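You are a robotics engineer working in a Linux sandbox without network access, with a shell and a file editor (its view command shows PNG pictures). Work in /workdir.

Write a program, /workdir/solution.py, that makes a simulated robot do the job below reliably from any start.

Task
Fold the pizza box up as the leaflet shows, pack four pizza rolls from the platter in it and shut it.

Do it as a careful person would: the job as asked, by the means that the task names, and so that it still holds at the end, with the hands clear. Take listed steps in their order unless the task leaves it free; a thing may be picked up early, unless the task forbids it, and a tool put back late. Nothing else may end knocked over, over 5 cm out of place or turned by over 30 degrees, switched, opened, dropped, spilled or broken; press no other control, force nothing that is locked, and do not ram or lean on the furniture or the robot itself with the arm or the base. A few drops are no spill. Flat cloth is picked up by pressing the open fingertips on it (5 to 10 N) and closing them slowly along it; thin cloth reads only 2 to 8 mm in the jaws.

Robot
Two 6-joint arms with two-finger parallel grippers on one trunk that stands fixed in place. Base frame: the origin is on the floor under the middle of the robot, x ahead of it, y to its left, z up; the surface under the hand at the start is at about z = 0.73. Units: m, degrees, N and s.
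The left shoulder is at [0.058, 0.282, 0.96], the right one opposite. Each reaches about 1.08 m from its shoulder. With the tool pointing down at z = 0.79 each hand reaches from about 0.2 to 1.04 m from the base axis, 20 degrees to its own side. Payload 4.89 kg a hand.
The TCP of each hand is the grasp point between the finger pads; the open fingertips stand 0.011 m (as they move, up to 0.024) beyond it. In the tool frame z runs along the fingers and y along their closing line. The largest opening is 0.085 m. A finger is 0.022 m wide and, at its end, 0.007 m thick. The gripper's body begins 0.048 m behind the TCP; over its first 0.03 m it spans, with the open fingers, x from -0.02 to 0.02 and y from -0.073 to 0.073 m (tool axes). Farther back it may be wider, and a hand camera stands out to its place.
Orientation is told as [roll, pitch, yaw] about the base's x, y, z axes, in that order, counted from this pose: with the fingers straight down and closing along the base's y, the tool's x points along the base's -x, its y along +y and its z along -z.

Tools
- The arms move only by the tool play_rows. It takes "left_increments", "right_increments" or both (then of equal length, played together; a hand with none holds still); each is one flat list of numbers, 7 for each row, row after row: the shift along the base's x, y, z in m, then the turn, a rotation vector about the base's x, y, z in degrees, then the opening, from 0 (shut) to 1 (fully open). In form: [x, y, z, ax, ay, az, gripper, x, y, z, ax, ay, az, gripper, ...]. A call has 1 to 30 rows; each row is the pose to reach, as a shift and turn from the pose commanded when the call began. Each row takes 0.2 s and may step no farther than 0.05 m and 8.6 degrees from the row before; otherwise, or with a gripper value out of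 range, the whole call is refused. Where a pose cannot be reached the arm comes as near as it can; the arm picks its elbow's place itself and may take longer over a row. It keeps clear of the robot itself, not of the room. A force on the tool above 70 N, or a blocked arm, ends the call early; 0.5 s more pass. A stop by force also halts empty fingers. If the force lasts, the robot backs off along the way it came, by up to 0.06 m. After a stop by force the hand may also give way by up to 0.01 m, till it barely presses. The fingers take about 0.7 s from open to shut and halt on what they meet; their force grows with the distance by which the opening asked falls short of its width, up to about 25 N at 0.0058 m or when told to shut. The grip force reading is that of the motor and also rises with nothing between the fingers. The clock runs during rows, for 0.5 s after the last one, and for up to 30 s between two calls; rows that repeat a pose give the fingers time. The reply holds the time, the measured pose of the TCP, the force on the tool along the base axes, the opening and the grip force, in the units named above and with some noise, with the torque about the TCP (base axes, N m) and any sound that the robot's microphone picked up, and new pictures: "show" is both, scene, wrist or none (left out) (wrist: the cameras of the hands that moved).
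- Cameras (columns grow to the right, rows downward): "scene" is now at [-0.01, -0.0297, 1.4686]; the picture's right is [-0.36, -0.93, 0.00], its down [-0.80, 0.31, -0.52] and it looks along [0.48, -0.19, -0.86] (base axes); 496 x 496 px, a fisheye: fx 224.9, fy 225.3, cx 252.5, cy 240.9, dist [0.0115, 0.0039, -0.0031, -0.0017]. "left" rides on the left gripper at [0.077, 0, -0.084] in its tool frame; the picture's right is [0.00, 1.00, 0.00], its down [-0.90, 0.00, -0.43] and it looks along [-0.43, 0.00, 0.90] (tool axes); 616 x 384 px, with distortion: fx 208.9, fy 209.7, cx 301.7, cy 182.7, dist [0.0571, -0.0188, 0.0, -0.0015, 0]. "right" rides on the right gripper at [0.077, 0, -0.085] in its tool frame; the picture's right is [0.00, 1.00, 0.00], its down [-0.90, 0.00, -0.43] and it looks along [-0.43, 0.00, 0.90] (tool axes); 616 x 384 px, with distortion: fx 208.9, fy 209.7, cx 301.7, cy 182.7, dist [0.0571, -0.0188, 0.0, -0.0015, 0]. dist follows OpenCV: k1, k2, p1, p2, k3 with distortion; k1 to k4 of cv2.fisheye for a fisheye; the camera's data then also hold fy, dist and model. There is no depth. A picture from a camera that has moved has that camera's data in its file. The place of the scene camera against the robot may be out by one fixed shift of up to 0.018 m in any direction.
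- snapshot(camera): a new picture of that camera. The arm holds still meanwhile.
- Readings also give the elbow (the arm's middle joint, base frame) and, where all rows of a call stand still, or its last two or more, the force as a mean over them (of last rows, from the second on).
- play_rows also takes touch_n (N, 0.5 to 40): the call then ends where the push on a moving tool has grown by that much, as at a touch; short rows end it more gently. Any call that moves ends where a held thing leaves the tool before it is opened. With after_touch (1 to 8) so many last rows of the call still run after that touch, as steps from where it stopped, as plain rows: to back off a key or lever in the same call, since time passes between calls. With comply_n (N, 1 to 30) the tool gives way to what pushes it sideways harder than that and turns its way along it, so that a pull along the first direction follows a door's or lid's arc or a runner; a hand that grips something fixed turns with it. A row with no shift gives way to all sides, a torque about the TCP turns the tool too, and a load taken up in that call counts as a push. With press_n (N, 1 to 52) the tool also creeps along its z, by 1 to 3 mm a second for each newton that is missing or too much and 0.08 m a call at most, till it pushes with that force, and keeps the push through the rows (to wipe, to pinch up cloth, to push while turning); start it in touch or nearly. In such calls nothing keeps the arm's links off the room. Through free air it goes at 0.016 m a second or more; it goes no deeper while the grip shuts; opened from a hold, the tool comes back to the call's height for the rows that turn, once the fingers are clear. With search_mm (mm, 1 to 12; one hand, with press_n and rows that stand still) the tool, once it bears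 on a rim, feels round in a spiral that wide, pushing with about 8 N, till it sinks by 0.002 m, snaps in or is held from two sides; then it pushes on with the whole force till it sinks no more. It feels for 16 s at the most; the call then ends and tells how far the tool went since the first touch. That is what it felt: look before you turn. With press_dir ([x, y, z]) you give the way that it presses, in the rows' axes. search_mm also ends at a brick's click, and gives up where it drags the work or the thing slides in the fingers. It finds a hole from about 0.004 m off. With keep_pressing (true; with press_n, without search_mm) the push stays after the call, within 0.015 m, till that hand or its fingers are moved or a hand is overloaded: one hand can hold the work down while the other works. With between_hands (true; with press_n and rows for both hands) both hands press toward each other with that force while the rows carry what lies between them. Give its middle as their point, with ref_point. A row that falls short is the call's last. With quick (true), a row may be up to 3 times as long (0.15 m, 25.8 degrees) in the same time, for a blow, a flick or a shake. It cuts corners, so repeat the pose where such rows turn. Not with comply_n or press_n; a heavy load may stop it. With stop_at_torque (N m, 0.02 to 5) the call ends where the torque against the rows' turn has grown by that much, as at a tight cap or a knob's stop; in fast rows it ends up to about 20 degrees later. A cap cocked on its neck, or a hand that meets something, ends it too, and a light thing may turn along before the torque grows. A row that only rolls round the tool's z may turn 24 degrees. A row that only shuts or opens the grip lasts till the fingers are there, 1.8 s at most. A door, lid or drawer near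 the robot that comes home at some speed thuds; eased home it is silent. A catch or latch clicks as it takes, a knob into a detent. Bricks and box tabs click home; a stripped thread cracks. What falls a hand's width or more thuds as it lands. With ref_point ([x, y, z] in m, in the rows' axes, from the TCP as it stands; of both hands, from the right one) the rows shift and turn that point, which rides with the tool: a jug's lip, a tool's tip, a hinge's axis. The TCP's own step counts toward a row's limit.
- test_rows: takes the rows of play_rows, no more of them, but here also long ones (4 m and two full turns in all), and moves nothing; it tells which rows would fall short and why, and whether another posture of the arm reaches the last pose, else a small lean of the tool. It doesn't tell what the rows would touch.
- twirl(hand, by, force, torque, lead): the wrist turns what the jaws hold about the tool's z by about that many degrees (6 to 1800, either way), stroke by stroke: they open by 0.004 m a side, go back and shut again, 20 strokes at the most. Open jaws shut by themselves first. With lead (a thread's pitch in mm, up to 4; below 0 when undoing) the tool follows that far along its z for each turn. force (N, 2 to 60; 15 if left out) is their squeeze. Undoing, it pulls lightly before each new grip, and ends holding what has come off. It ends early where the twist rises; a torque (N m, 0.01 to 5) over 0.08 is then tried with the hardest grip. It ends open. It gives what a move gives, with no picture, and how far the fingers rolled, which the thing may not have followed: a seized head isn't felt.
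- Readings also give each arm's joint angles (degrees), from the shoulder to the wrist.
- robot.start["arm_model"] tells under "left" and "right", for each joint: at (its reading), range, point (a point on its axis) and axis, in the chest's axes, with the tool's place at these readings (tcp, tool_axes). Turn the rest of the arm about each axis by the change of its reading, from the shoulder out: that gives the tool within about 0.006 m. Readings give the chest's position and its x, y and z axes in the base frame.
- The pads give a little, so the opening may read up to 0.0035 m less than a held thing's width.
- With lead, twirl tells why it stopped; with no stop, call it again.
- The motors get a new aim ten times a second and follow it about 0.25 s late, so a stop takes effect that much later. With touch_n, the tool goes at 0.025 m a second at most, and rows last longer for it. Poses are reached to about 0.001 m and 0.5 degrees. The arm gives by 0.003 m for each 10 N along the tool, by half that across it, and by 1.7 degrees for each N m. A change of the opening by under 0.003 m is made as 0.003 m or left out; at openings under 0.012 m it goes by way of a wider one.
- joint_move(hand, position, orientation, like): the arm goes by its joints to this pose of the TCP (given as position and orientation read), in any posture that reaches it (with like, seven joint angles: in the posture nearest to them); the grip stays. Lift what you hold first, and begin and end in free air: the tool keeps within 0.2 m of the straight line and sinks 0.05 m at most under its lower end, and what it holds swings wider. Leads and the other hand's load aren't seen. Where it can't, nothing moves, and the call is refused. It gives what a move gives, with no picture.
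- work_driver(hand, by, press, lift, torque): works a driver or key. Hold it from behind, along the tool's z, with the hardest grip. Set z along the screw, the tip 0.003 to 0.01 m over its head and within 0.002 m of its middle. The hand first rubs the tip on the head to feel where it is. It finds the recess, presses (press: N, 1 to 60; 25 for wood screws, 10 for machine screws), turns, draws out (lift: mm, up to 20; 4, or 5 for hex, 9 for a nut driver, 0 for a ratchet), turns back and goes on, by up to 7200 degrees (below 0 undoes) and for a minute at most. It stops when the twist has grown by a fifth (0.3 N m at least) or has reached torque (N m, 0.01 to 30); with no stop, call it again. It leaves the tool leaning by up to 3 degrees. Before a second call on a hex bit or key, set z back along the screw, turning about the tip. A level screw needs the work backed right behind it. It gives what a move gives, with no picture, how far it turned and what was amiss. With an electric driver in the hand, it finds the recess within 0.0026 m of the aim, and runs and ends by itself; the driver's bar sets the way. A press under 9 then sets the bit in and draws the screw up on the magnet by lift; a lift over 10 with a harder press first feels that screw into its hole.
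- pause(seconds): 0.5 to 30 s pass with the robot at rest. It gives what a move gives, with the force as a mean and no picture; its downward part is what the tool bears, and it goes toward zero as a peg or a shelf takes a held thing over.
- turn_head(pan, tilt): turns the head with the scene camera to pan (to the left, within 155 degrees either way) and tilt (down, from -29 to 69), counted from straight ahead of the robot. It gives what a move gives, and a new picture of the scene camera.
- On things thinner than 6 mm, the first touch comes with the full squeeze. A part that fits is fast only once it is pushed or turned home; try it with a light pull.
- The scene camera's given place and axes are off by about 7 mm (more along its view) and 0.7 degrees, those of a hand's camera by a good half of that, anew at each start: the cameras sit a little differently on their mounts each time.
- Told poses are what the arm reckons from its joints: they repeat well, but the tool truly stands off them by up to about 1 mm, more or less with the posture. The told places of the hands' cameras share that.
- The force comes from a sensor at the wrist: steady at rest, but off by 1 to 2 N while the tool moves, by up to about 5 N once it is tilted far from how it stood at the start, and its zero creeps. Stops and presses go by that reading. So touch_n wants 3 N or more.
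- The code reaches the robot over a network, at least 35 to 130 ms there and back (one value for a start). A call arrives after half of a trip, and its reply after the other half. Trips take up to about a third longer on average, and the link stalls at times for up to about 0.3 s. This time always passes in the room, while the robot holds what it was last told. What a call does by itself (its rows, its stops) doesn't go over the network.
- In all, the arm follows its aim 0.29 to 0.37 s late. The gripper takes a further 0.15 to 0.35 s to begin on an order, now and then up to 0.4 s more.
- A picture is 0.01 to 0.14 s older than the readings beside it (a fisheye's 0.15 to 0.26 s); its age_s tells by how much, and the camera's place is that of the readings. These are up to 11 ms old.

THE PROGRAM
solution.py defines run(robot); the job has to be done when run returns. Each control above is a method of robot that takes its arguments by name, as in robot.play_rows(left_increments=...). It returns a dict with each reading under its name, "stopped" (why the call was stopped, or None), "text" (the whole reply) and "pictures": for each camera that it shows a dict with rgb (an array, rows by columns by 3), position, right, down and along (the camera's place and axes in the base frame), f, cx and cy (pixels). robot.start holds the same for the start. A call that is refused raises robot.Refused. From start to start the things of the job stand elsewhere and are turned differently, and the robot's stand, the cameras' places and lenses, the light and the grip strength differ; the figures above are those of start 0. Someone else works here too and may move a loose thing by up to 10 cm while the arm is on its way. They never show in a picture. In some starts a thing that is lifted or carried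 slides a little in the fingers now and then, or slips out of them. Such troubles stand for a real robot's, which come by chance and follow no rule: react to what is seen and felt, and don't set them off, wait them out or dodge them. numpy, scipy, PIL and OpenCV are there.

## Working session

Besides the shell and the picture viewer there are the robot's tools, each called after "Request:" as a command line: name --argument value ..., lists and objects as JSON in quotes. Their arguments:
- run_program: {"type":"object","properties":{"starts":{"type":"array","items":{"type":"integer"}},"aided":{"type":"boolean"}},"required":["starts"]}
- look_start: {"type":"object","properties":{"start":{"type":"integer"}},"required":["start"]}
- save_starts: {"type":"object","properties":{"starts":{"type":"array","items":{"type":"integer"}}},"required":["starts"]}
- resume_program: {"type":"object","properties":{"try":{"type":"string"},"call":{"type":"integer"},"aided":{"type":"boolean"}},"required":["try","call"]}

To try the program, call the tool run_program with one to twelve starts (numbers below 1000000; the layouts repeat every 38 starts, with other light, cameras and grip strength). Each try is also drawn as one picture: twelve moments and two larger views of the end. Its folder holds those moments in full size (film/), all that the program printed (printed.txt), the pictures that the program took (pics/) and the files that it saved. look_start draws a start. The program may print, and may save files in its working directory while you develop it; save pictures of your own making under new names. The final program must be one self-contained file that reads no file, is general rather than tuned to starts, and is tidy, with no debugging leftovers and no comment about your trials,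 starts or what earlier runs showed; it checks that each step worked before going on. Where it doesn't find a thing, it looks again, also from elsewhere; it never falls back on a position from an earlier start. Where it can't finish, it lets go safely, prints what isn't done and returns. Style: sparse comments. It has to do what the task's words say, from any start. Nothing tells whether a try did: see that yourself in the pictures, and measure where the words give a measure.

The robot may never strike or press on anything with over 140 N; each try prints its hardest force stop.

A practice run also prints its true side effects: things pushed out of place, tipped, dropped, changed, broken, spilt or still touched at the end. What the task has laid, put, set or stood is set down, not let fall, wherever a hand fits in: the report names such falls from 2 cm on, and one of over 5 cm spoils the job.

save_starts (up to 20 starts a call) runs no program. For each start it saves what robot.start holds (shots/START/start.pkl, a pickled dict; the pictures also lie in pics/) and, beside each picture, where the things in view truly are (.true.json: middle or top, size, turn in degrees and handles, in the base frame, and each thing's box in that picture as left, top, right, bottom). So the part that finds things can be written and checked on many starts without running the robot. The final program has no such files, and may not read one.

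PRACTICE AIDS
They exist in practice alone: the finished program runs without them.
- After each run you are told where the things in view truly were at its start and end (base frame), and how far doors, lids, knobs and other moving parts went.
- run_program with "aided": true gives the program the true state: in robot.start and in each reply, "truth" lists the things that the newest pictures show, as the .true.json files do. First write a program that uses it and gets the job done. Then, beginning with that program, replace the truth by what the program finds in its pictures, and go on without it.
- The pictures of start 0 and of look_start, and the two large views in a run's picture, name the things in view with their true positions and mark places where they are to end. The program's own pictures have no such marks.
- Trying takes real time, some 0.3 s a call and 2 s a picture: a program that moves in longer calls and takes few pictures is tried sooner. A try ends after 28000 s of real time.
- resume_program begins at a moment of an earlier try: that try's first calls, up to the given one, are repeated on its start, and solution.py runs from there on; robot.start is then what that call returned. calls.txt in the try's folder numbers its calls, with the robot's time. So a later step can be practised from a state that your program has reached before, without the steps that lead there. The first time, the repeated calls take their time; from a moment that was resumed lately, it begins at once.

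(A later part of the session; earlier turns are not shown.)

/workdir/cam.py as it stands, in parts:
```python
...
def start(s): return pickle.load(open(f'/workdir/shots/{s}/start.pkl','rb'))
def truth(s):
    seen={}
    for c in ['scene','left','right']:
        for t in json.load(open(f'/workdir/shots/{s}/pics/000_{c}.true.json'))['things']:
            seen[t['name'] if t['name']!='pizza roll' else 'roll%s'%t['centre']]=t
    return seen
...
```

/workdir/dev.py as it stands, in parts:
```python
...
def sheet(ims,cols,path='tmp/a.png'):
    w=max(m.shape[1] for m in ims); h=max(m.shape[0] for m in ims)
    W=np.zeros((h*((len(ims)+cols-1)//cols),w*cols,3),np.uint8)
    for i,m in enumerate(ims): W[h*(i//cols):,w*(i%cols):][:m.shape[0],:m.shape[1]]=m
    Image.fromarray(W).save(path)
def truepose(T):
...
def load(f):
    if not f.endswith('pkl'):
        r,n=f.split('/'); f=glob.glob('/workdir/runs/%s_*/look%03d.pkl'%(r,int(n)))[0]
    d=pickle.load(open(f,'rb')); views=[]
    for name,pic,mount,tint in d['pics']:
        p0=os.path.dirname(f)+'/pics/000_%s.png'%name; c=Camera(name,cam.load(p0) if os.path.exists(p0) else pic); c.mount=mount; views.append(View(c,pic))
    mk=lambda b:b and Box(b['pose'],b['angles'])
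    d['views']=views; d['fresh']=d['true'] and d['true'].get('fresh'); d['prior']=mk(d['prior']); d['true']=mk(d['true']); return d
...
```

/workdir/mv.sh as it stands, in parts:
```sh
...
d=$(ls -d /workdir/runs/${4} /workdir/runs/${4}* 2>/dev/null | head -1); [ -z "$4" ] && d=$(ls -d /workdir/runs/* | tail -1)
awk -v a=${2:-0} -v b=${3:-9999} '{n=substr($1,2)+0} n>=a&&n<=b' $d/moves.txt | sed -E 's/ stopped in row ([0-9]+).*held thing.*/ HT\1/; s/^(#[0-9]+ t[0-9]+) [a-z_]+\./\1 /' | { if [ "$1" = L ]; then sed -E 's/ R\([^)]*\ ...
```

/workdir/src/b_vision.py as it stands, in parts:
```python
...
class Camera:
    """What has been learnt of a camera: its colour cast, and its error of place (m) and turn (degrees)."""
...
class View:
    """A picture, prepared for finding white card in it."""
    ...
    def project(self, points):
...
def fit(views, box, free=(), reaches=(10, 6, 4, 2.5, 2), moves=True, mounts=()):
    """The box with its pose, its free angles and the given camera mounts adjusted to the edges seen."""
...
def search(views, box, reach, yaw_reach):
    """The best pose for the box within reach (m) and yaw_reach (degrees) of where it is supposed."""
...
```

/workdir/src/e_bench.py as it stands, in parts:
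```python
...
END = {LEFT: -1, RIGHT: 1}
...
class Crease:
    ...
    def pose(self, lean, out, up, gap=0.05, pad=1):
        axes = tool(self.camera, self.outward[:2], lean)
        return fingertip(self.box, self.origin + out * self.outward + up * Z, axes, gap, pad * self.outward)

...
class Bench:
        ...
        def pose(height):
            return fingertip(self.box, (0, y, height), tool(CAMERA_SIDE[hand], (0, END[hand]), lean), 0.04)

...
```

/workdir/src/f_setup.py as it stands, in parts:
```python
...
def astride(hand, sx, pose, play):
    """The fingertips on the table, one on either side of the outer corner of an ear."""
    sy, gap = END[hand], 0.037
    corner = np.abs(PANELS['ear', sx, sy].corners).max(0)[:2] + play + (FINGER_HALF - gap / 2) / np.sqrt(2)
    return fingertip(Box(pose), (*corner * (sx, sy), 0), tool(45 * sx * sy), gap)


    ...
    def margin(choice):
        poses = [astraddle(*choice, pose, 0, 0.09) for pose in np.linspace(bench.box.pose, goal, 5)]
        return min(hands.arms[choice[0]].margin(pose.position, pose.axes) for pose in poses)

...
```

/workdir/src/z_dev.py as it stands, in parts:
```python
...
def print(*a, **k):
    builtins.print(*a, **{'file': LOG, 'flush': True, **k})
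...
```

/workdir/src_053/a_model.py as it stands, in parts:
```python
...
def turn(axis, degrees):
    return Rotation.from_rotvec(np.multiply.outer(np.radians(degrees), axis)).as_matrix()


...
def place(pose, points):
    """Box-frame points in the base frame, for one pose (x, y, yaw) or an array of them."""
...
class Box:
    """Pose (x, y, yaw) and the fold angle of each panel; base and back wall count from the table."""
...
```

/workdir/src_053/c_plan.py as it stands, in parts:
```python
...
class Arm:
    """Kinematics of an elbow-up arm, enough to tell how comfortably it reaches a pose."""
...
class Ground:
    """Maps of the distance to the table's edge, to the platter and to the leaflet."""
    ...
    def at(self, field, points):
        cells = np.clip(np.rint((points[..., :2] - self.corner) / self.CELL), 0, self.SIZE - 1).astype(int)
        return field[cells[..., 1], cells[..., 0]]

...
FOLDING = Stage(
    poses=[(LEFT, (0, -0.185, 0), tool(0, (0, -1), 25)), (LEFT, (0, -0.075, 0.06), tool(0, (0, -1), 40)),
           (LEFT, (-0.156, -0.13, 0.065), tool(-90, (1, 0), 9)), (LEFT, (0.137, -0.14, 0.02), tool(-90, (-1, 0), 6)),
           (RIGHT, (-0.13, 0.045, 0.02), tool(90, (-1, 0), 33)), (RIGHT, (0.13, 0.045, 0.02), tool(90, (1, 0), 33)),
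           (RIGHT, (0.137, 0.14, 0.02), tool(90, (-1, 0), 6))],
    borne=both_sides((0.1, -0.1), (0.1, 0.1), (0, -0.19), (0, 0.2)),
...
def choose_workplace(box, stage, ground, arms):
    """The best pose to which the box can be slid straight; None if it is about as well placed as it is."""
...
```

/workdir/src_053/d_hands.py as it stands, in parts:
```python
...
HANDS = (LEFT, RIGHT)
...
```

Request:
run_program --starts '[69,61]' --aided true

```text
start 69: the program crashed; ended at 31 s after 24 calls; force stops 0; side effects: none; picture: runs/057_start69/film.png
truly, at the start (base frame, m): pizza box middle [0.675, -0.244, 0.731], turned 96.0 degrees; pizza roll middle [0.97, -0.077, 0.745], turned -100.0 degrees; pizza box inside top [0.673, -0.244, 0.733], turned 96.0 degrees; pizza roll middle [1.024, -0.013, 0.745], turned -170.0 degrees; pizza roll middle [0.954, 0.046, 0.745], turned 50.0 degrees; pizza roll middle [0.9, -0.018, 0.745], turned 120.0 degrees; pizza box left side middle [0.685, -0.355, 0.731], turned to -0.0 degrees (shut 90.0, open 0.0); pizza box left front ear middle [0.802, -0.344, 0.731], turned to -0.0 degrees (shut 90.0, open 0.0); pizza box left back ear middle [0.569, -0.366, 0.731], turned to 0.0 degrees (shut 90.0, open 0.0); pizza box front wall middle [0.791, -0.232, 0.731], turned to -0.0 degrees (shut 90.0, open 0.0); pizza box wall top middle [0.82, -0.23, 0.731], turned to -0.0 degrees (shut 90.0, open 0.0); pizza box back wall middle [0.558, -0.255, 0.731], turned to -0.0 degrees (shut 90.0, open 0.0); pizza box inner wall middle [0.848, -0.227, 0.731], turned to 0.0 degrees (shut 90.0, open 0.0); pizza box leaflet middle [1.004, -0.399, 0.863], turned -138.0 degrees; pizza box right side middle [0.664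, -0.132, 0.731], turned to 0.0 degrees (shut 90.0, open 0.0); pizza box right front ear middle [0.781, -0.121, 0.731], turned to -0.0 degrees (shut 90.0, open 0.0)
truly, at the end (base frame, m): pizza box middle [0.635, -0.208, 0.732], turned 134.0 degrees; pizza roll middle [0.97, -0.077, 0.745], turned -100.0 degrees; pizza box inside top [0.634, -0.209, 0.733], turned 134.0 degrees; pizza roll middle [0.954, 0.046, 0.745], turned 50.0 degrees; pizza roll middle [0.9, -0.018, 0.745], turned 120.0 degrees; pizza box left back ear middle [0.628, -0.37, 0.732], turned to 0.0 degrees (shut 90.0, open 0.0); pizza box left lid wing middle [0.537, -0.443, 0.732], turned to 0.0 degrees (shut 90.0, open 0.0); pizza box right front ear middle [0.642, -0.046, 0.732], turned to 0.0 degrees (shut 90.0, open 0.0); pizza box right side middle [0.557, -0.127, 0.732], turned to -0.0 degrees (shut 90.0, open 0.0); pizza box left side middle [0.712, -0.289, 0.732], turned to -0.0 degrees (shut 90.0, open 0.0); pizza box back wall middle [0.55, -0.289, 0.732], turned to -0.0 degrees (shut 90.0, open 0.0); pizza box lid middle [0.469, -0.367, 0.732], turned to 0.0 degrees (shut 90.0, open 0.0); pizza box front wall middle [0.72, -0.127, 0.732], turned to 0.0 degrees (shut 90.0, open 0.0); pizza box right back ear middle [0.473, -0.208, 0.732], turned to 0.0 degrees (shut 90.0, open 0.0); pizza box wall top middle [0.74, -0.107, 0.732], turned to 0.0 degrees (shut 90.0, open 0.0); pizza box inner wall middle [0.761, -0.087, 0.732], turned to -0.0 degrees (shut 90.0, open 0.0)
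truly, parts that move: pizza box left side turns from 90 (shut) to 0 (open) degrees: -0 at the start, -0 to -0 on the way, -0 at the end; pizza box left front ear turns from 90 (shut) to 0 (open) degrees: -0 at the start, -0 to -0 on the way, -0 at the end; pizza box left back ear turns from 90 (shut) to 0 (open) degrees: 0 at the start, 0 to 0.1 on the way, 0 at the end; pizza box front wall turns from 90 (shut) to 0 (open) degrees: -0 at the start, -0 to -0 on the way, 0 at the end; pizza box wall top turns from 90 (shut) to 0 (open) degrees: -0 at the start, -0 to -0 on the way, 0 at the end; pizza box back wall turns from 90 (shut) to 0 (open) degrees: -0 at the start, -0 to -0 on the way, -0 at the end; pizza box inner wall turns from 90 (shut) to 0 (open) degrees: 0 at the start, 0 to 0 on the way, -0 at the end; pizza box right side turns from 90 (shut) to 0 (open) degrees: 0 at the start, 0 to 0 on the way, -0 at the end
Traceback (most recent call last):
  File "solution.py", line 1853, in run
    if not perform(bench, *step):
           ~~~~~~~^^^^^^^^^^^^^^
  File "solution.py", line 1682, in perform
    step(bench, *arguments)
    ~~~~^^^^^^^^^^^^^^^^^^^
  File "solution.py", line 1168, in set_up
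    slide_to_workplace(bench, FOLDING)
    ~~~~~~~~~~~~~~~~~~^^^^^^^^^^^^^^^^
  File "solution.py", line 1141, in slide_to_workplace
    slide_blank(bench, goal)
    ~~~~~~~~~~~^^^^^^^^^^^^^
  File "solution.py", line 1096, in slide_blank
    bench.look(leeway=np.inf)
    ~~~~~~~~~~^^^^^^^^^^^^^^^
  File "solution.py", line 868, in look
    box = track(views or [self.view(hand) for hand in HANDS], self.box, self.unsure, self.tolerance, self.ground)
  File "solution.py", line 1808, in track
    if UNTIL == 0.5 and who == 'slide_blank' and spy.calls > 10: raise KeyError("end")
                                                                 ^^^^^^^^^^^^^^^^^^^^^
KeyError: 'end'

start 61: the program crashed; ended at 26 s after 21 calls; force stops 0; side effects: none; picture: runs/057_start61/film.png
truly, at the start (base frame, m): pizza box middle [0.676, -0.211, 0.731], turned 118.0 degrees; pizza roll middle [0.932, 0.028, 0.745], turned 176.0 degrees; pizza box inside top [0.674, -0.212, 0.733], turned 118.0 degrees; pizza roll middle [0.878, 0.102, 0.745], turned 36.0 degrees; pizza roll middle [0.864, -0.022, 0.745], turned -114.0 degrees; pizza roll middle [0.81, 0.052, 0.745], turned 106.0 degrees; pizza box back wall middle [0.572, -0.266, 0.731], turned to -0.0 degrees (shut 90.0, open 0.0); pizza box lid middle [0.473, -0.318, 0.731], turned to 0.0 degrees (shut 90.0, open 0.0); pizza box right back ear middle [0.52, -0.167, 0.731], turned to 0.0 degrees (shut 90.0, open 0.0); pizza box right lid wing middle [0.422, -0.23, 0.731], turned to 0.0 degrees (shut 90.0, open 0.0); pizza box left lid wing middle [0.518, -0.41, 0.731], turned to 0.0 degrees (shut 90.0, open 0.0); pizza box left back ear middle [0.625, -0.365, 0.731], turned to 0.0 degrees (shut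 90.0, open 0.0); pizza box lid flap middle [0.378, -0.369, 0.731], turned to 0.0 degrees (shut 90.0, open 0.0); pizza box right side middle [0.623, -0.112, 0.731], turned to 0.0 degrees (shut 90.0, open 0.0); pizza box left side middle [0.728, -0.31, 0.731], turned to 0.0 degrees (shut 90.0, open 0.0); pizza box right front ear middle [0.727, -0.057, 0.731], turned to -0.0 degrees (shut 90.0, open 0.0)
truly, at the end (base frame, m): pizza box middle [0.661, -0.205, 0.732], turned 123.0 degrees; pizza roll middle [0.932, 0.028, 0.745], turned 176.0 degrees; pizza box inside top [0.66, -0.206, 0.733], turned 123.0 degrees; pizza roll middle [0.878, 0.102, 0.745], turned 36.0 degrees; pizza roll middle [0.864, -0.022, 0.745], turned -114.0 degrees; pizza roll middle [0.81, 0.052, 0.745], turned 106.0 degrees; pizza box left back ear middle [0.625, -0.363, 0.732], turned to 0.1 degrees (shut 90.0, open 0.0); pizza box right side middle [0.6, -0.111, 0.732], turned to -0.0 degrees (shut 90.0, open 0.0); pizza box left lid wing middle [0.522, -0.418, 0.732], turned to 0.0 degrees (shut 90.0, open 0.0); pizza box left side middle [0.722, -0.299, 0.732], turned to -0.0 degrees (shut 90.0, open 0.0); pizza box right front ear middle [0.698, -0.047, 0.732], turned to 0.0 degrees (shut 90.0, open 0.0); pizza box back wall middle [0.563, -0.269, 0.732], turned to -0.0 degrees (shut 90.0, open 0.0); pizza box right back ear middle [0.502, -0.175, 0.732], turned to 0.0 degrees (shut 90.0, open 0.0); pizza box lid middle [0.469, -0.33, 0.732], turned to 0.0 degrees (shut 90.0, open 0.0); pizza box left front ear middle [0.821, -0.234, 0.732], turned to 0.0 degrees (shut 90.0, open 0.0); pizza box front wall middle [0.759, -0.141, 0.732], turned to 0.0 degrees (shut 90.0, open 0.0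)
truly, parts that move: pizza box back wall turns from 90 (shut) to 0 (open) degrees: -0 at the start, -0 to -0 on the way, -0 at the end; pizza box lid turns from 90 (shut) to 0 (open) degrees: 0 at the start, 0 to 0 on the way, 0 at the end; pizza box right back ear turns from 90 (shut) to 0 (open) degrees: 0 at the start, 0 to 0 on the way, 0 at the end; pizza box right lid wing turns from 90 (shut) to 0 (open) degrees: 0 at the start, 0 to 0 on the way, 0 at the end; pizza box left lid wing turns from 90 (shut) to 0 (open) degrees: 0 at the start, 0 to 0 on the way, 0 at the end; pizza box left back ear turns from 90 (shut) to 0 (open) degrees: 0 at the start, 0 to 0.1 on the way, 0.1 at the end; pizza box lid flap turns from 90 (shut) to 0 (open) degrees: 0 at the start, 0 to 0 on the way, 0 at the end; pizza box right side turns from 90 (shut) to 0 (open) degrees: 0 at the start, 0 to 0 on the way, -0 at the end
Traceback (most recent call last):
  File "solution.py", line 1853, in run
    if not perform(bench, *step):
           ~~~~~~~^^^^^^^^^^^^^^
  File "solution.py", line 1682, in perform
    step(bench, *arguments)
    ~~~~^^^^^^^^^^^^^^^^^^^
  File "solution.py", line 1168, in set_up
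    slide_to_workplace(bench, FOLDING)
    ~~~~~~~~~~~~~~~~~~^^^^^^^^^^^^^^^^
  File "solution.py", line 1141, in slide_to_workplace
    slide_blank(bench, goal)
    ~~~~~~~~~~~^^^^^^^^^^^^^
  File "solution.py", line 1096, in slide_blank
    bench.look(leeway=np.inf)
    ~~~~~~~~~~^^^^^^^^^^^^^^^
  File "solution.py", line 868, in look
    box = track(views or [self.view(hand) for hand in HANDS], self.box, self.unsure, self.tolerance, self.ground)
  File "solution.py", line 1808, in track
    if UNTIL == 0.5 and who == 'slide_blank' and spy.calls > 10: raise KeyError("end")
                                                                 ^^^^^^^^^^^^^^^^^^^^^
KeyError: 'end'
```

```bash
cd /workdir && cat > t17.py <<'E'
from dev import *
import sys,re
dn=sys.argv[1]
P=pickle.load(open('runs/%s/look%s.pkl'%(dn,sys.argv[2]),'rb')) if len(sys.argv)>2 else None
for l in open('runs/%s/moves.txt'%dn):
    m=re.search(r'box\((\S+) (\S+) (\S+)\)',l)
    if not m: continue
    bx,by,a=map(float,m.groups())
    out=l.split()[0]
    for h in 'LR':
        q=re.search(h+r'\((\S+) (\S+) (\S+)\) F\(([^)]*)\)',l); p=np.array([float(q[1])-bx,float(q[2])-by]); p=turn(Z,-a)[:2,:2]@p
        out+=' %s(%.1f %.1f %s) F(%s)'%(h,*p,q[3],q[4])
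    print(out,'box',bx,by,a)
E
python3 t17.py 057_start69; python3 t17.py 057_start61; ls runs/057_start61/pics | grep png | tr '\n' ' '
```

```text
#8 L(146.8 -151.0 19.6) F(-0.3 0.7 0.2) R(-134.8 148.4 19.6) F(-0.5 0.2 0.5) box -91.0 -12.0 -54.0
#9 L(146.6 -151.5 5.2) F(-0.3 -0.2 1.0) R(-135.2 147.8 4.7) F(0.3 0.7 0.3) box -91.0 -12.0 -54.0
#10 L(146.4 -151.5 -0.1) F(-0.2 -0.3 0.7) R(-135.3 148.0 0.2) F(0.1 0.5 2.8) box -91.0 -12.0 -54.0
#11 L(146.2 -141.1 0.3) F(-0.3 -1.0 0.5) R(-135.7 139.1 0.3) F(1.0 0.7 2.2) box -85.0 -12.0 -52.0
#12 L(145.8 -141.6 0.2) F(-0.6 -0.6 -0.1) R(-136.8 140.3 0.1) F(1.9 2.1 3.6) box -75.0 -11.0 -46.0
#13 L(145.8 -141.4 0.2) F(-1.5 -0.4 -0.1) R(-135.8 139.8 0.3) F(0.4 1.3 1.0) box -66.0 -9.0 -40.0
#14 L(144.9 -141.9 0.5) F(-0.6 -0.6 0.2) R(-136.4 140.4 0.3) F(0.1 0.3 0.2) box -56.0 -8.0 -34.0
#15 L(145.5 -141.8 1.0) F(-0.7 -0.3 0.2) R(-135.8 140.2 0.2) F(1.0 2.2 3.1) box -47.0 -6.0 -28.0
#16 L(145.7 -141.7 1.0) F(-0.0 -0.7 1.9) R(-135.5 140.9 0.3) F(-0.4 2.7 2.9) box -38.0 -5.0 -22.0
#17 L(158.9 -126.8 0.1) F(-0.8 0.1 0.2) R(-136.4 140.1 0.3) F(0.2 0.2 0.2) box -36.0 -8.0 -19.0
#18 L(180.5 -102.3 -0.0) F(-1.0 1.1 -0.2) R(-141.4 134.1 0.3) F(0.5 1.8 2.2) box -37.0 -12.0 -19.0
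#19 L(195.8 -83.2 0.5) F(-0.6 0.1 -0.2) R(-137.0 135.9 0.4) F(-0.4 2.4 2.6) box -39.0 -19.0 -16.0
#20 L(200.6 -77.0 0.2) F(-0.7 0.3 0.6) R(-136.4 136.6 0.2) F(-0.6 -0.2 1.7) box -39.0 -22.0 -15.0
#21 L(204.9 -78.6 75.3) F(0.1 -0.0 -0.3) R(-140.0 139.2 74.6) F(-0.4 0.2 -0.4) box -39.0 -22.0 -15.0
#22 L(206.0 -79.4 100.4) F(-0.5 -0.1 0.1) R(-141.6 140.3 100.2) F(-0.1 0.0 -0.3) box -39.0 -22.0 -15.0
#8 L(139.2 -153.9 20.3) F(0.4 0.8 0.5) R(-138.6 150.8 20.5) F(-1.2 -0.3 -0.5) box -71.0 -29.0 -32.0
#9 L(139.2 -154.1 5.0) F(-0.1 0.5 0.5) R(-138.3 150.9 5.2) F(-0.7 -0.4 -0.4) box -71.0 -29.0 -32.0
#10 L(138.9 -154.2 0.2) F(-0.0 0.7 0.5) R(-138.3 150.9 0.4) F(-0.1 0.3 0.0) box -71.0 -29.0 -32.0
#11 L(142.9 -139.4 1.9) F(-1.8 -0.0 3.3) R(-138.3 144.0 0.5) F(-0.6 -0.2 -0.5) box -67.0 -28.0 -31.0
#12 L(153.7 -126.0 1.8) F(-1.8 -0.8 4.2) R(-143.4 140.3 0.4) F(-0.5 -0.2 -0.9) box -60.0 -26.0 -29.0
#13 L(167.7 -109.7 0.3) F(-0.6 0.4 0.0) R(-145.7 137.9 0.7) F(-0.1 0.3 -0.8) box -56.0 -25.0 -27.0
#14 L(186.6 -84.9 0.1) F(-0.2 0.5 0.2) R(-147.5 133.1 0.2) F(-0.7 -0.3 -0.5) box -56.0 -25.0 -27.0
#15 L(204.6 -59.0 0.5) F(-0.2 0.1 -0.1) R(-148.6 126.2 0.6) F(-0.3 -0.1 -0.6) box -56.0 -25.0 -27.0
#16 L(219.3 -30.9 0.3) F(-0.4 0.2 0.2) R(-149.7 120.5 0.4) F(-0.3 0.4 -0.8) box -55.0 -27.0 -27.0
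#17 L(224.0 -21.9 0.5) F(-0.9 0.3 0.1) R(-149.4 118.3 0.3) F(0.2 0.4 -0.8) box -55.0 -27.0 -27.0
#18 L(228.7 -23.7 75.5) F(-0.2 0.2 -0.3) R(-154.4 119.2 75.3) F(-0.4 -0.0 -0.9) box -55.0 -27.0 -27.0
#19 L(230.3 -23.8 100.0) F(-0.2 0.8 -0.2) R(-155.6 120.1 100.1) F(-0.5 -0.4 -0.1) box -55.0 -27.0 -27.0
000_left.png 000_right.png 000_scene.png 003_scene.png 004_left.png 005_right.png 007_left.png 008_right.png 009_left.png 009_right.png 011_left.png 011_right.png 012_left.png 012_right.png 013_left.png 013_right.png 014_left.png 014_right.png 016_left.png 016_right.png 017_left.png 017_right.png 018_left.png 018_right.png 019_left.png 019_right.png 021_left.png 021_right.png 022_left.png 022_right.png 023_left.png 023_right.png 024_left.png 025_right.png 
```

```bash
cd /workdir && for s in 61 42 65; do echo == $s; grep -B2 -A1 'put_roll.*stopped' runs/056_start$s/moves.txt | sed -E 's/ R\([^)]*\) F\([^)]*\) g[0-9.]+//; s/pack_rolls.//' | cut -c1-200 | head -24; done
```

```text
== 61
#136 t175 put_roll L(-35.3 31.2 72.9) F(-4.6 -16.7 1.0) g48.8 f2.7
#137 t176 put_roll L(-36.2 31.6 39.2) F(-0.6 -18.2 12.7) g48.8 f2.2
#138 t177 put_roll L(-36.9 32.6 36.2) F(-0.5 0.5 0.1) g48.8 f2.6 stopped in row 3 (left hand): the force on the tool changed by as much as was asked (hand 
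#139 t179 put_roll.grip L(-37.0 31.5 38.8) F(-0.0 0.9 0.2) g61.7 f0.0
--
#154 t202 put_roll L(32.7 36.8 71.5) F(-0.7 0.6 0.1) g48.8 f2.6
#155 t204 put_roll L(28.0 38.2 51.5) F(4.4 -2.3 36.0) g48.8 f3.1
#156 t205 put_roll L(27.1 39.5 50.0) F(-1.0 2.1 1.6) g48.8 f2.8 stopped in row 3 (left hand): the force on the tool changed by as much as was asked (hand 
#157 t207 put_roll.grip L(27.8 38.0 53.3) F(0.0 1.4 0.7) g61.7 f0.1
== 42
#39 t54 put_roll L(-33.5 36.3 77.2) F(0.2 -1.1 0.1) g47.9 f2.4
#40 t56 put_roll L(-35.0 38.3 55.0) F(5.6 -0.8 35.3) g47.9 f2.7
#41 t57 put_roll L(-34.6 39.5 54.1) F(1.3 -0.8 1.2) g47.9 f2.3 stopped in row 2 (left hand): the force on the tool changed by as much as was asked (hand 
#42 t59 put_roll.grip L(-34.3 38.1 56.8) F(0.5 -0.5 1.0) g60.9 f0.1
--
#115 t179 grip_roll.wait L(-244.6 -391.3 16.9) F(3.4 0.1 -1.5) g48.5 f1.9
#116 t180 grip_roll.wait L(-244.6 -391.3 16.9) F(3.3 0.1 -1.5) g48.5 f2.2
#117 t181 put_roll L(-233.9 -392.4 28.4) F(3.0 -0.0 -2.1) g48.5 f1.8 stopped in row 1 (left hand): the held thing left the tool; the commanded pose is now the 
#118 t183 put_roll L(-154.4 -385.7 45.2) F(3.5 -0.3 -2.4) g48.5 f2.4
== 65
#57 t76 put_roll L(-34.8 31.3 72.9) F(-11.3 -14.2 0.7) g48.8 f1.8
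#58 t77 put_roll L(-35.6 31.9 39.5) F(-12.3 -14.3 12.2) g48.8 f1.9
#59 t79 put_roll L(-34.9 33.3 28.7) F(-0.6 -0.2 -0.6) g48.8 f1.9 stopped in row 4 (left hand): the force on the tool changed by as much as was asked (hand 
#60 t80 put_roll.grip L(-36.0 31.7 31.6) F(0.3 0.4 -0.1) g61.6 f0.2
--
#75 t104 put_roll L(33.3 36.3 75.7) F(-0.2 0.1 -0.2) g48.8 f2.3
#76 t105 put_roll L(28.9 37.4 51.0) F(5.3 -2.8 30.1) g48.8 f1.7
#77 t106 put_roll L(28.0 38.4 50.6) F(1.0 0.5 1.1) g48.8 f1.9 stopped in row 3 (left hand): the force on the tool changed by as much as was asked (hand 
#78 t108 put_roll.grip L(28.1 37.4 53.3) F(0.4 0.0 0.2) g61.6 f0.0
```

```bash
cd /workdir; cat dry.py dryall.sh; python3 - <<'E'
import json
print([ (x['name'],x.get('centre'),x.get('size'),x.get('yaw')) for x in json.load(open('shots/7/pics/000_scene.true.json'))][:3])
E
ls shots/7 shots/7/pics
```

```text
# dry.py starts...: kinematic dry run of all steps; prints rows with little margin and the least arm-arm distance
import glob, sys, pickle, traceback, numpy as np, cam
src=''.join(open(f).read() for f in sorted(glob.glob('/workdir/src/[a-y]_*.py'))).replace('raise Setback(','WARN(')
def WARN(*a): pass
exec(compile(src,'src','exec'))
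from dev import truepose
np.set_printoptions(precision=3,suppress=True,linewidth=200)
def links(arm,p,axes):
    along=axes[:,2]; c=p-arm.hand*along-arm.base; r=max(np.hypot(*c[:2]),abs(arm.offset)); h=np.arctan2(c[1],c[0])+np.arcsin(arm.offset/r)
    ahead=np.array([np.cos(h),np.sin(h),0]); n=np.cross(Z,ahead); link=unit(np.cross(along,n)); w2=c-arm.wrist*link; s=-np.sign(arm.offset)
    w1=w2-s*n*.127; u,v=w2@ahead,w2[2]; d=min(np.hypot(u,v),.8169); a=np.arctan2(v,u)+np.arccos((.425**2+d*d-.392**2)/(2*.425*d))
    e=.425*(np.cos(a)*ahead+np.sin(a)*Z)
    P=[x+arm.base for x in (s*n*.138,e+s*n*.138,e+s*n*.007,w1,w2,c,c+along*.1,c+along*.19,c+along*(arm.hand+.015))]
    caps=[(P[0],P[1],.055,'upper'),(P[2],P[3],.042,'fore'),(P[3],P[4],.042,'w1'),(P[4],P[5],.042,'w2'),(P[5],P[6],.042,'w3'),(P[6],P[7],.04,'body'),(P[7],P[8],.012,'fing')]
    caps.append((p+axes@[.03,0,-.11],p+axes@[.08,0,-.09],.02,'cam'))
    return caps
T9=np.linspace(0,1,9)[:,None]
def apart(A,B):
    pa=np.array([a+(b-a)*T9 for a,b,_,_ in A]); pb=np.array([a+(b-a)*T9 for a,b,_,_ in B])
    d=np.linalg.norm(pa[:,None,:,None]-pb[None,:,None],axis=-1).min((2,3))-np.array([x[2] for x in A])[:,None]-[x[2] for x in B]
    i,j=np.unravel_index(d.argmin(),d.shape); return d[i,j],A[i][3]+'-'+B[j][3]
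class Fake:
    Refused=KeyError
    def __init__(s,n):
        s.start=cam.start(n); s.r=dict(s.start,stopped=None,text='',left_finger_force=2); s.rows=[]; s.step=0; s.t=0
        s.p={h:(np.array(s.start[h+'_position']),tool(180)) for h in HANDS}
    def pause(s,seconds): s.t+=seconds; return s.r
    def play_rows(s,**k):
        s.r=dict(s.r); p0=dict(s.p); who='.'.join([f.name for f in traceback.extract_stack() if f.name not in('move','play_rows','<module>','dry','<dictcomp>')][-3:])
        inc={h:np.reshape(k[h+'_increments'],(-1,7)) for h in HANDS if h+'_increments' in k}
        for i in range(len(next(iter(inc.values())))):
            for h,a in inc.items():
                s.p[h]=p0[h][0]+a[i,:3],Rotation.from_rotvec(a[i,3:6],degrees=True).as_matrix()@p0[h][1]
                s.r[h+'_position']=s.p[h][0].tolist(); s.r[h+'_orientation']=Rotation.from_matrix(s.p[h][1]@tool(180).T).as_euler('xyz',degrees=True).tolist()
                s.r[h+'_finger_gap']=a[i,6]*OPEN+.002
            s.rows.append((s.step,who,list(inc),dict(s.p))); s.t+=.2
        s.t+=.6
        return s.r
def dry(n,verbose=True):
    global find_rolls,fit,agreement,put_roll,take_roll
    R=Fake(n); b=Bench(R); T=cam.truth(n); st=R.start; tp=truepose(T); b.box=Box(tp)

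    V={k:View(b.cameras[k],p) for k,p in st['pictures'].items()}
    b.box=fit([V['left'],V['right']],b.box,mounts=[V['left'].mount,V['right'].mount]); b.ground=Ground(V.values(),b.box)
    rolls=[np.array(t['centre'][:2]) for t in T.values() if t['name']=='pizza roll']; rolls=[r for i,r in enumerate(rolls) if all(np.linalg.norm(r-q)>.02 for q in rolls[:i])]
    b.look=lambda *a,**k:0; b.view=lambda *a:None
    keep=find_rolls,fit,agreement,put_roll,take_roll,globals()['track'],globals()['Ground']
    find_rolls=lambda v,m,g=0,reach=.24:np.reshape([r for r in rolls if np.abs(r-m[:2]).max()<reach],(-1,2)); fit=lambda v,box,**k:box; agreement=lambda *a:(1,1)
    globals()['track']=lambda v,box,*a:box; globals()['Ground']=lambda *a:b.ground
    def put_roll(bench,goal,tilt):
        a=bench.hands.aim[LEFT].tip()[:2]; i=np.argmin([np.linalg.norm(r-a) for r in rolls]); keep[3](bench,goal,tilt); rolls[i]=rolls[i]+goal.tip()[:2]-a
    def fs(bench):
        bench.hands.travel({LEFT: bench.lookout(LEFT, 0.02, 0.14).opened(OPEN)}, HOVER); r=find_rolls(0,bench.box.pose)
        on=(np.linalg.norm(in_box_frame(bench.box,r)[:,None]-SPOTS,axis=2)<.014).any(0); return [s for s,o in zip(SPOTS,on) if not o],r
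    globals()['free_spots']=fs
    pl=[]
    for R.step,(title,stage,f,*a) in enumerate(STEPS):
        if stage:
            slide_to_workplace(b,stage)
            if not pl or b.box.distance(pl[-1][1])>.001: pl.append((R.step,b.box.pose,stage.awkwardness(b.box.pose[None],b.ground,b.hands.arms)[0]**.5*1000))
        f(b,*a); b.unsure.clear()
    R.step=17; b.withdraw()
    find_rolls,fit,agreement,put_roll,take_roll,globals()['track'],globals()['Ground']=keep
    bad={}; near={}; leaf={}; L=T.get('pizza box leaflet')
    for step,who,moving,p in R.rows:
        C={h:links(b.hands.arms[h],*p[h]) for h in HANDS}
        for h in moving:
            m=float(b.hands.arms[h].margin(*p[h]))
            if m<min(0.003,bad.get((step,who,h),(9,))[0]):
                st_,roll=b.hands.arms[h].posture(*p[h]); kind='far' if st_>.79 else 'roll' if abs(roll)>165 else 'near'
                bad[step,who,h]=m,kind,np.int32(1000*np.r_[in_box_frame(Box([q for i,q,c in pl if i<=max(step,1)][-1]),p[h][0][:2]),p[h][0][2]-TABLE])
            if L:
                for a_,b_,r,nm in C[h][1:]:
                    q=(a_+(b_-a_)*T9-L['centre'])@turn(Z,L['yaw']); q[:,2]+=L['centre'][2]-TABLE
                    d=np.linalg.norm(np.c_[np.maximum(0,abs(q[:,0])-.21),np.maximum(0,(abs(q[:,1])-.0965*(1-np.clip(q[:,2]/.265,0,1)))*.94),np.maximum(0,q[:,2]-.265)],axis=1).min()-r
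                    if d<leaf.get(step,(.02,))[0]: leaf[step]=d,h[0]+nm
        d=apart(C[LEFT],C[RIGHT]); d=(d[0]+.014*(d[1]=='body-body'),d[1])
        if d[0]<near.get(step,(NEAR,))[0]: near[step]=*d,who.split('.')[-1]
    print(n,*['%d:(%.2f %.2f %.0f)c%.0f'%(i,*q[:2],q[2]%360,c) for i,q,c in pl],'t%.0f'%R.t,len(rolls),'| arms',*['%d:%.0f %s %s'%(k,v[0]*1000,*v[1:]) for k,v in near.items()],'| leaf',*['%d:%.0f %s'%(k,v[0]*1000,v[1]) for k,v in leaf.items()])
    if verbose:
        for k,v in bad.items(): print('    ',*k,'%.0f'%(v[0]*1000),*v[1:])
    return R,b
import os
NEAR=float(os.environ.get('NEAR',.015))
if __name__=='__main__':
    for n in map(int,sys.argv[1:]): dry(n)
(NEAR=${NEAR:-.015} python3 dry.py $(seq 0 18) > tmp/d1.txt &  NEAR=${NEAR:-.015} python3 dry.py $(seq 19 37) > tmp/d2.txt; wait); cat tmp/d1.txt tmp/d2.txt | sed 's/| arms | leaf$//' | cut -c1-${W:-170}
shots/7:
pics
start.pkl

shots/7/pics:
000_left.json
000_left.png
000_left.true.json
000_right.json
000_right.png
000_right.true.json
000_scene.json
000_scene.png
000_scene.true.jsonTraceback (most recent call last):
  File "<stdin>", line 2, in <module>
TypeError: string indices must be integers, not 'str'
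```

```bash
cd /workdir && export OMP_NUM_THREADS=1; cat > t18.py <<'E'
from dev import *
import sys
out={}
for n in range(38):
    st=cam.start(n); T=cam.truth(n); tp=truepose(T); cams={k:Camera(k,p) for k,p in st['pictures'].items()}
    V={k:View(cams[k],p) for k,p in st['pictures'].items()}
    box=fit([V['left'],V['right']],Box(tp),mounts=[V['left'].mount,V['right'].mount]); g=Ground(V.values(),box)
    arms={h:Arm(st,h) for h in HANDS}
    goal=choose_workplace(box,FOLDING,g,arms)
    out[n]=dict(pose=box.pose,ground=vars(g),arms={h:vars(a) for h,a in arms.items()},goal=goal,T=T)
pickle.dump(out,open('tmp/layouts.pkl','wb'))
print([k for k in T if 'box ' not in k], T.get('pizza box leaflet'))
E
time python3 t18.py
cat > t19.py <<'E'
from dev import *
D=pickle.load(open('tmp/layouts.pkl','rb'))
mk=lambda C,d:(lambda o:(o.__dict__.update(d),o)[1])(C.__new__(C))
for n,d in D.items():
    g=mk(Ground,d['ground']); arms={h:mk(Arm,a) for h,a in d['arms'].items()}; pose,goal=d['pose'],d['goal']
    if goal is None: print(n,pose.round(2),'stay'); continue
    way=np.linspace(pose,goal,16); s='%d %s -> %s'%(n,pose.round(2),goal.round(2))
    for sx in (1,-1):
        m=np.array([[min(arms[h].margin(p.position+dz*Z,p.axes) for dz in (0,.1)) for p in [astride(h,-END[h]*sx,q,.009) for q in way]] for h in HANDS]).min(0)
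        pts=np.array([place(way,[(sx*-END[h]*x,END[h]*y,0) for x,y in ((.165,.136),(.123,.179))]) for h in HANDS])
        pl=g.at(g.platter,pts).min((0,2)); lf=g.at(g.leaflet,pts).min((0,2))
        s+=' | reach %d/%d(%d) plat %d,%d leaf %d,%d'%(m[0]*1000,m.min()*1000,np.cumprod(m>-.003).sum(),pl[0]*1000,pl.min()*1000,lf[0]*1000,lf.min()*1000)
    print(s)
E
python3 t19.py
```

```text
['pizza box', 'roll[0.97, -0.029, 0.745]', 'roll[0.943, 0.093, 0.745]', 'roll[1.018, 0.04, 0.745]', 'roll[0.895, 0.024, 0.745]'] None
0 [  0.67  -0.1  121.64] -> [  0.6   -0.08 151.52] | reach 171/171(16) plat 74,74 leaf 120,81 | reach -73/-73(0) plat 178,94 leaf 5,5
1 [  0.49   0.33 171.95] -> [  0.47   0.11 181.25] | reach 31/-1(16) plat 60,60 leaf 133,130 | reach 73/73(16) plat 59,59 leaf 133,131
2 [  0.79  -0.13 118.2 ] -> [  0.65  -0.12 152.39] | reach 33/33(16) plat 20,20 leaf 102,102 | reach -200/-200(0) plat 245,111 leaf -5,-5
3 [  0.66  -0.06 112.34] -> [  0.64  -0.07 149.21] | reach 161/161(16) plat 38,38 leaf 331,215 | reach -56/-56(0) plat 265,133 leaf 142,142
4 [  0.7   -0.1  124.18] -> [  0.64  -0.09 150.56] | reach 150/150(16) plat 119,119 leaf 197,171 | reach -97/-97(0) plat 116,80 leaf 80,80
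5 [   0.49    0.24 -170.57] -> [   0.47    0.11 -178.97] | reach -21/-21(0) plat 190,190 leaf 73,73 | reach 118/73(16) plat 89,89 leaf 63,63
6 [  0.69  -0.21 138.6 ] -> [  0.63  -0.07 149.68] | reach 158/158(16) plat 139,139 leaf 62,44 | reach -117/-117(0) plat 196,37 leaf 17,17
7 [  0.75  -0.08 118.5 ] -> [  0.63  -0.09 149.65] | reach 97/97(16) plat -5,-5 leaf 122,116 | reach -133/-133(0) plat 214,111 leaf 27,27
8 [  0.62  -0.12 119.81] -> [  0.63  -0.1  149.21] | reach 197/197(16) plat 55,55 leaf 188,114 | reach -49/-49(0) plat 160,46 leaf 134,134
9 [  0.7   -0.06 170.93] -> [  0.63  -0.07 151.98] | reach 133/133(16) plat 255,253 leaf 67,67 | reach 34/34(16) plat 58,58 leaf 188,180
10 [  0.74  -0.09 116.33] -> [  0.64  -0.09 150.09] | reach 95/95(16) plat 73,73 leaf 188,160 | reach -131/-131(0) plat 220,147 leaf 13,13
11 [  0.68  -0.25 142.43] -> [  0.57  -0.19 151.16] | reach 146/146(16) plat 65,65 leaf 125,125 | reach -130/-130(0) plat 120,37 leaf 48,48
12 [   0.43    0.25 -168.73] -> [   0.46    0.11 -175.81] | reach -85/-85(0) plat 238,237 leaf 99,99 | reach 63/63(16) plat 89,89 leaf 201,118
13 [  0.63  -0.3  122.73] -> [  0.59  -0.18 151.91] | reach 100/100(16) plat 97,97 leaf 123,81 | reach -168/-168(0) plat 190,35 leaf 53,53
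14 [ 0.65 -0.13 95.91] -> [  0.61  -0.03 153.17] | reach 84/84(16) plat 55,49 leaf 178,113 | reach -100/-100(0) plat 283,30 leaf -5,-5
15 [  0.67  -0.04 154.62] -> [  0.62  -0.04 152.58] | reach 211/211(16) plat 160,160 leaf 75,75 | reach 21/21(16) plat 99,99 leaf 115,115
16 [  0.67  -0.24 120.37] -> [  0.62  -0.13 145.84] | reach 98/98(16) plat 76,73 leaf 75,72 | reach -160/-160(0) plat 258,45 leaf -24,-24
17 [  0.6   -0.11 154.65] -> [  0.6   -0.04 156.05] | reach 282/245(16) plat 195,187 leaf 60,60 | reach 51/51(16) plat 58,13 leaf 127,127
18 [  0.64  -0.17 106.53] -> [  0.64  -0.12 149.86] | reach 110/110(16) plat 99,99 leaf 266,167 | reach -111/-111(0) plat 153,43 leaf 112,112
19 [  0.68  -0.18 133.62] -> [  0.63  -0.09 150.14] | reach 162/162(16) plat 90,90 leaf 163,141 | reach -108/-108(0) plat 165,35 leaf 70,70
20 [  0.7   -0.05 120.96] -> [  0.63  -0.07 152.06] | reach 162/162(16) plat 154,154 leaf 138,92 | reach -72/-72(0) plat 90,76 leaf 27,27
21 [  0.65  -0.2  142.52] -> [  0.59  -0.16 151.74] | reach 208/208(16) plat 76,76 leaf 45,45 | reach -69/-69(0) plat 137,72 leaf 151,151
22 [   0.56    0.33 -178.91] -> [   0.48    0.18 -189.37] | reach 34/19(16) plat 111,111 leaf 28,28 | reach 159/57(16) plat 91,91 leaf -25,-25
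23 [  0.67  -0.21 117.61] -> [  0.61  -0.19 150.92] | reach 99/99(16) plat 27,27 leaf 137,97 | reach -151/-151(0) plat 199,69 leaf 27,27
24 [  0.41   0.33 179.44] -> [  0.46   0.12 182.6 ] | reach -73/-74(0) plat 138,138 leaf 145,104 | reach 8/8(16) plat 76,76 leaf 199,113
25 [  0.65  -0.14 144.01] -> [  0.62  -0.09 150.42] | reach 246/246(16) plat 118,118 leaf 83,83 | reach -30/-30(0) plat 85,38 leaf 50,50
26 [  0.72  -0.21 126.68] -> [  0.63  -0.14 144.97] | reach 94/94(16) plat 44,44 leaf 87,86 | reach -167/-167(0) plat 134,32 leaf 57,57
27 [  0.72  -0.16 122.68] -> [  0.65  -0.12 153.34] | reach 103/103(16) plat 87,87 leaf 154,138 | reach -147/-147(0) plat 172,101 leaf 104,104
28 [  0.68  -0.15 157.76] -> [  0.64  -0.09 150.59] | reach 210/210(16) plat 278,277 leaf 53,53 | reach -28/-28(0) plat 167,152 leaf 172,172
29 [  0.66  -0.12 145.6 ] -> [  0.65  -0.12 153.01] | reach 250/250(16) plat 137,137 leaf 211,202 | reach -26/-26(0) plat 48,45 leaf 230,230
30 [  0.63  -0.02 104.34] -> [  0.61  -0.03 153.91] | reach 126/126(16) plat 35,35 leaf 221,101 | reach -14/-14(0) plat 134,46 leaf 112,112
31 [ 0.67 -0.24 95.87] -> [  0.59  -0.21 148.65] | reach 5/5(16) plat 66,66 leaf 229,148 | reach -194/-194(0) plat 248,117 leaf 27,27
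32 [  0.42   0.35 180.05] -> [  0.48   0.2  169.75] | reach -62/-62(0) plat 129,127 leaf 185,182 | reach 18/18(16) plat 75,75 leaf 184,95
33 [   0.55    0.28 -168.49] -> [   0.48    0.2  -190.14] | reach 27/17(16) plat 120,120 leaf 142,142 | reach 182/56(16) plat 125,125 leaf 143,140
34 [   0.59    0.25 -159.96] -> [   0.53    0.1  -197.67] | reach -6/-6(0) plat 191,191 leaf 5,5 | reach 249/91(16) plat 80,80 leaf 80,60
35 [  0.6   -0.2  127.72] -> [  0.64  -0.13 148.83] | reach 199/199(16) plat 195,195 leaf 227,176 | reach -70/-70(0) plat 65,-10 leaf 167,167
36 [  0.64  -0.03 147.66] stay
37 [  0.69  -0.24 119.99] -> [  0.64  -0.13 152.1 ] | reach 79/79(16) plat 81,81 leaf 210,169 | reach -176/-176(0) plat 237,38 leaf 20,20
real	0m30.716s
user	0m29.558s
sys	0m1.072s
```

```bash
cd /workdir && cat > t20.py <<'E'
from dev import *
import sys
D=pickle.load(open('tmp/layouts.pkl','rb'))
mk=lambda C,d:(lambda o:(o.__dict__.update(d),o)[1])(C.__new__(C))
ims=[]
for n in map(int,sys.argv[1:]):
    d=D[n]; g=mk(Ground,d['ground']); st=cam.start(n); pose=d['pose']
    xs=np.arange(-.3,.4,.0015); ys=np.arange(.1,-.5,-.0015)
    P=np.stack(np.meshgrid(xs,ys),-1); P=place(pose,np.dstack([P,np.full(P.shape[:2],.005)]))
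    v=View(Camera('left',st['pictures']['left']),st['pictures']['left'])
    px=v.project(P).astype(np.float32); im=cv2.remap(v.picture['rgb'],px[...,0],px[...,1],cv2.INTER_CUBIC)
    for f,c in ((g.platter,(255,0,0)),(g.leaflet,(0,255,0))):
        cv2.drawContours(im,cv2.findContours((g.at(f,P)<=0).astype(np.uint8),cv2.RETR_EXTERNAL,cv2.CHAIN_APPROX_NONE)[0],-1,c,1)
    ims.append(im)
sheet(ims,3)
E
python3 t20.py 7 2 23
```

```text
(no output)
```

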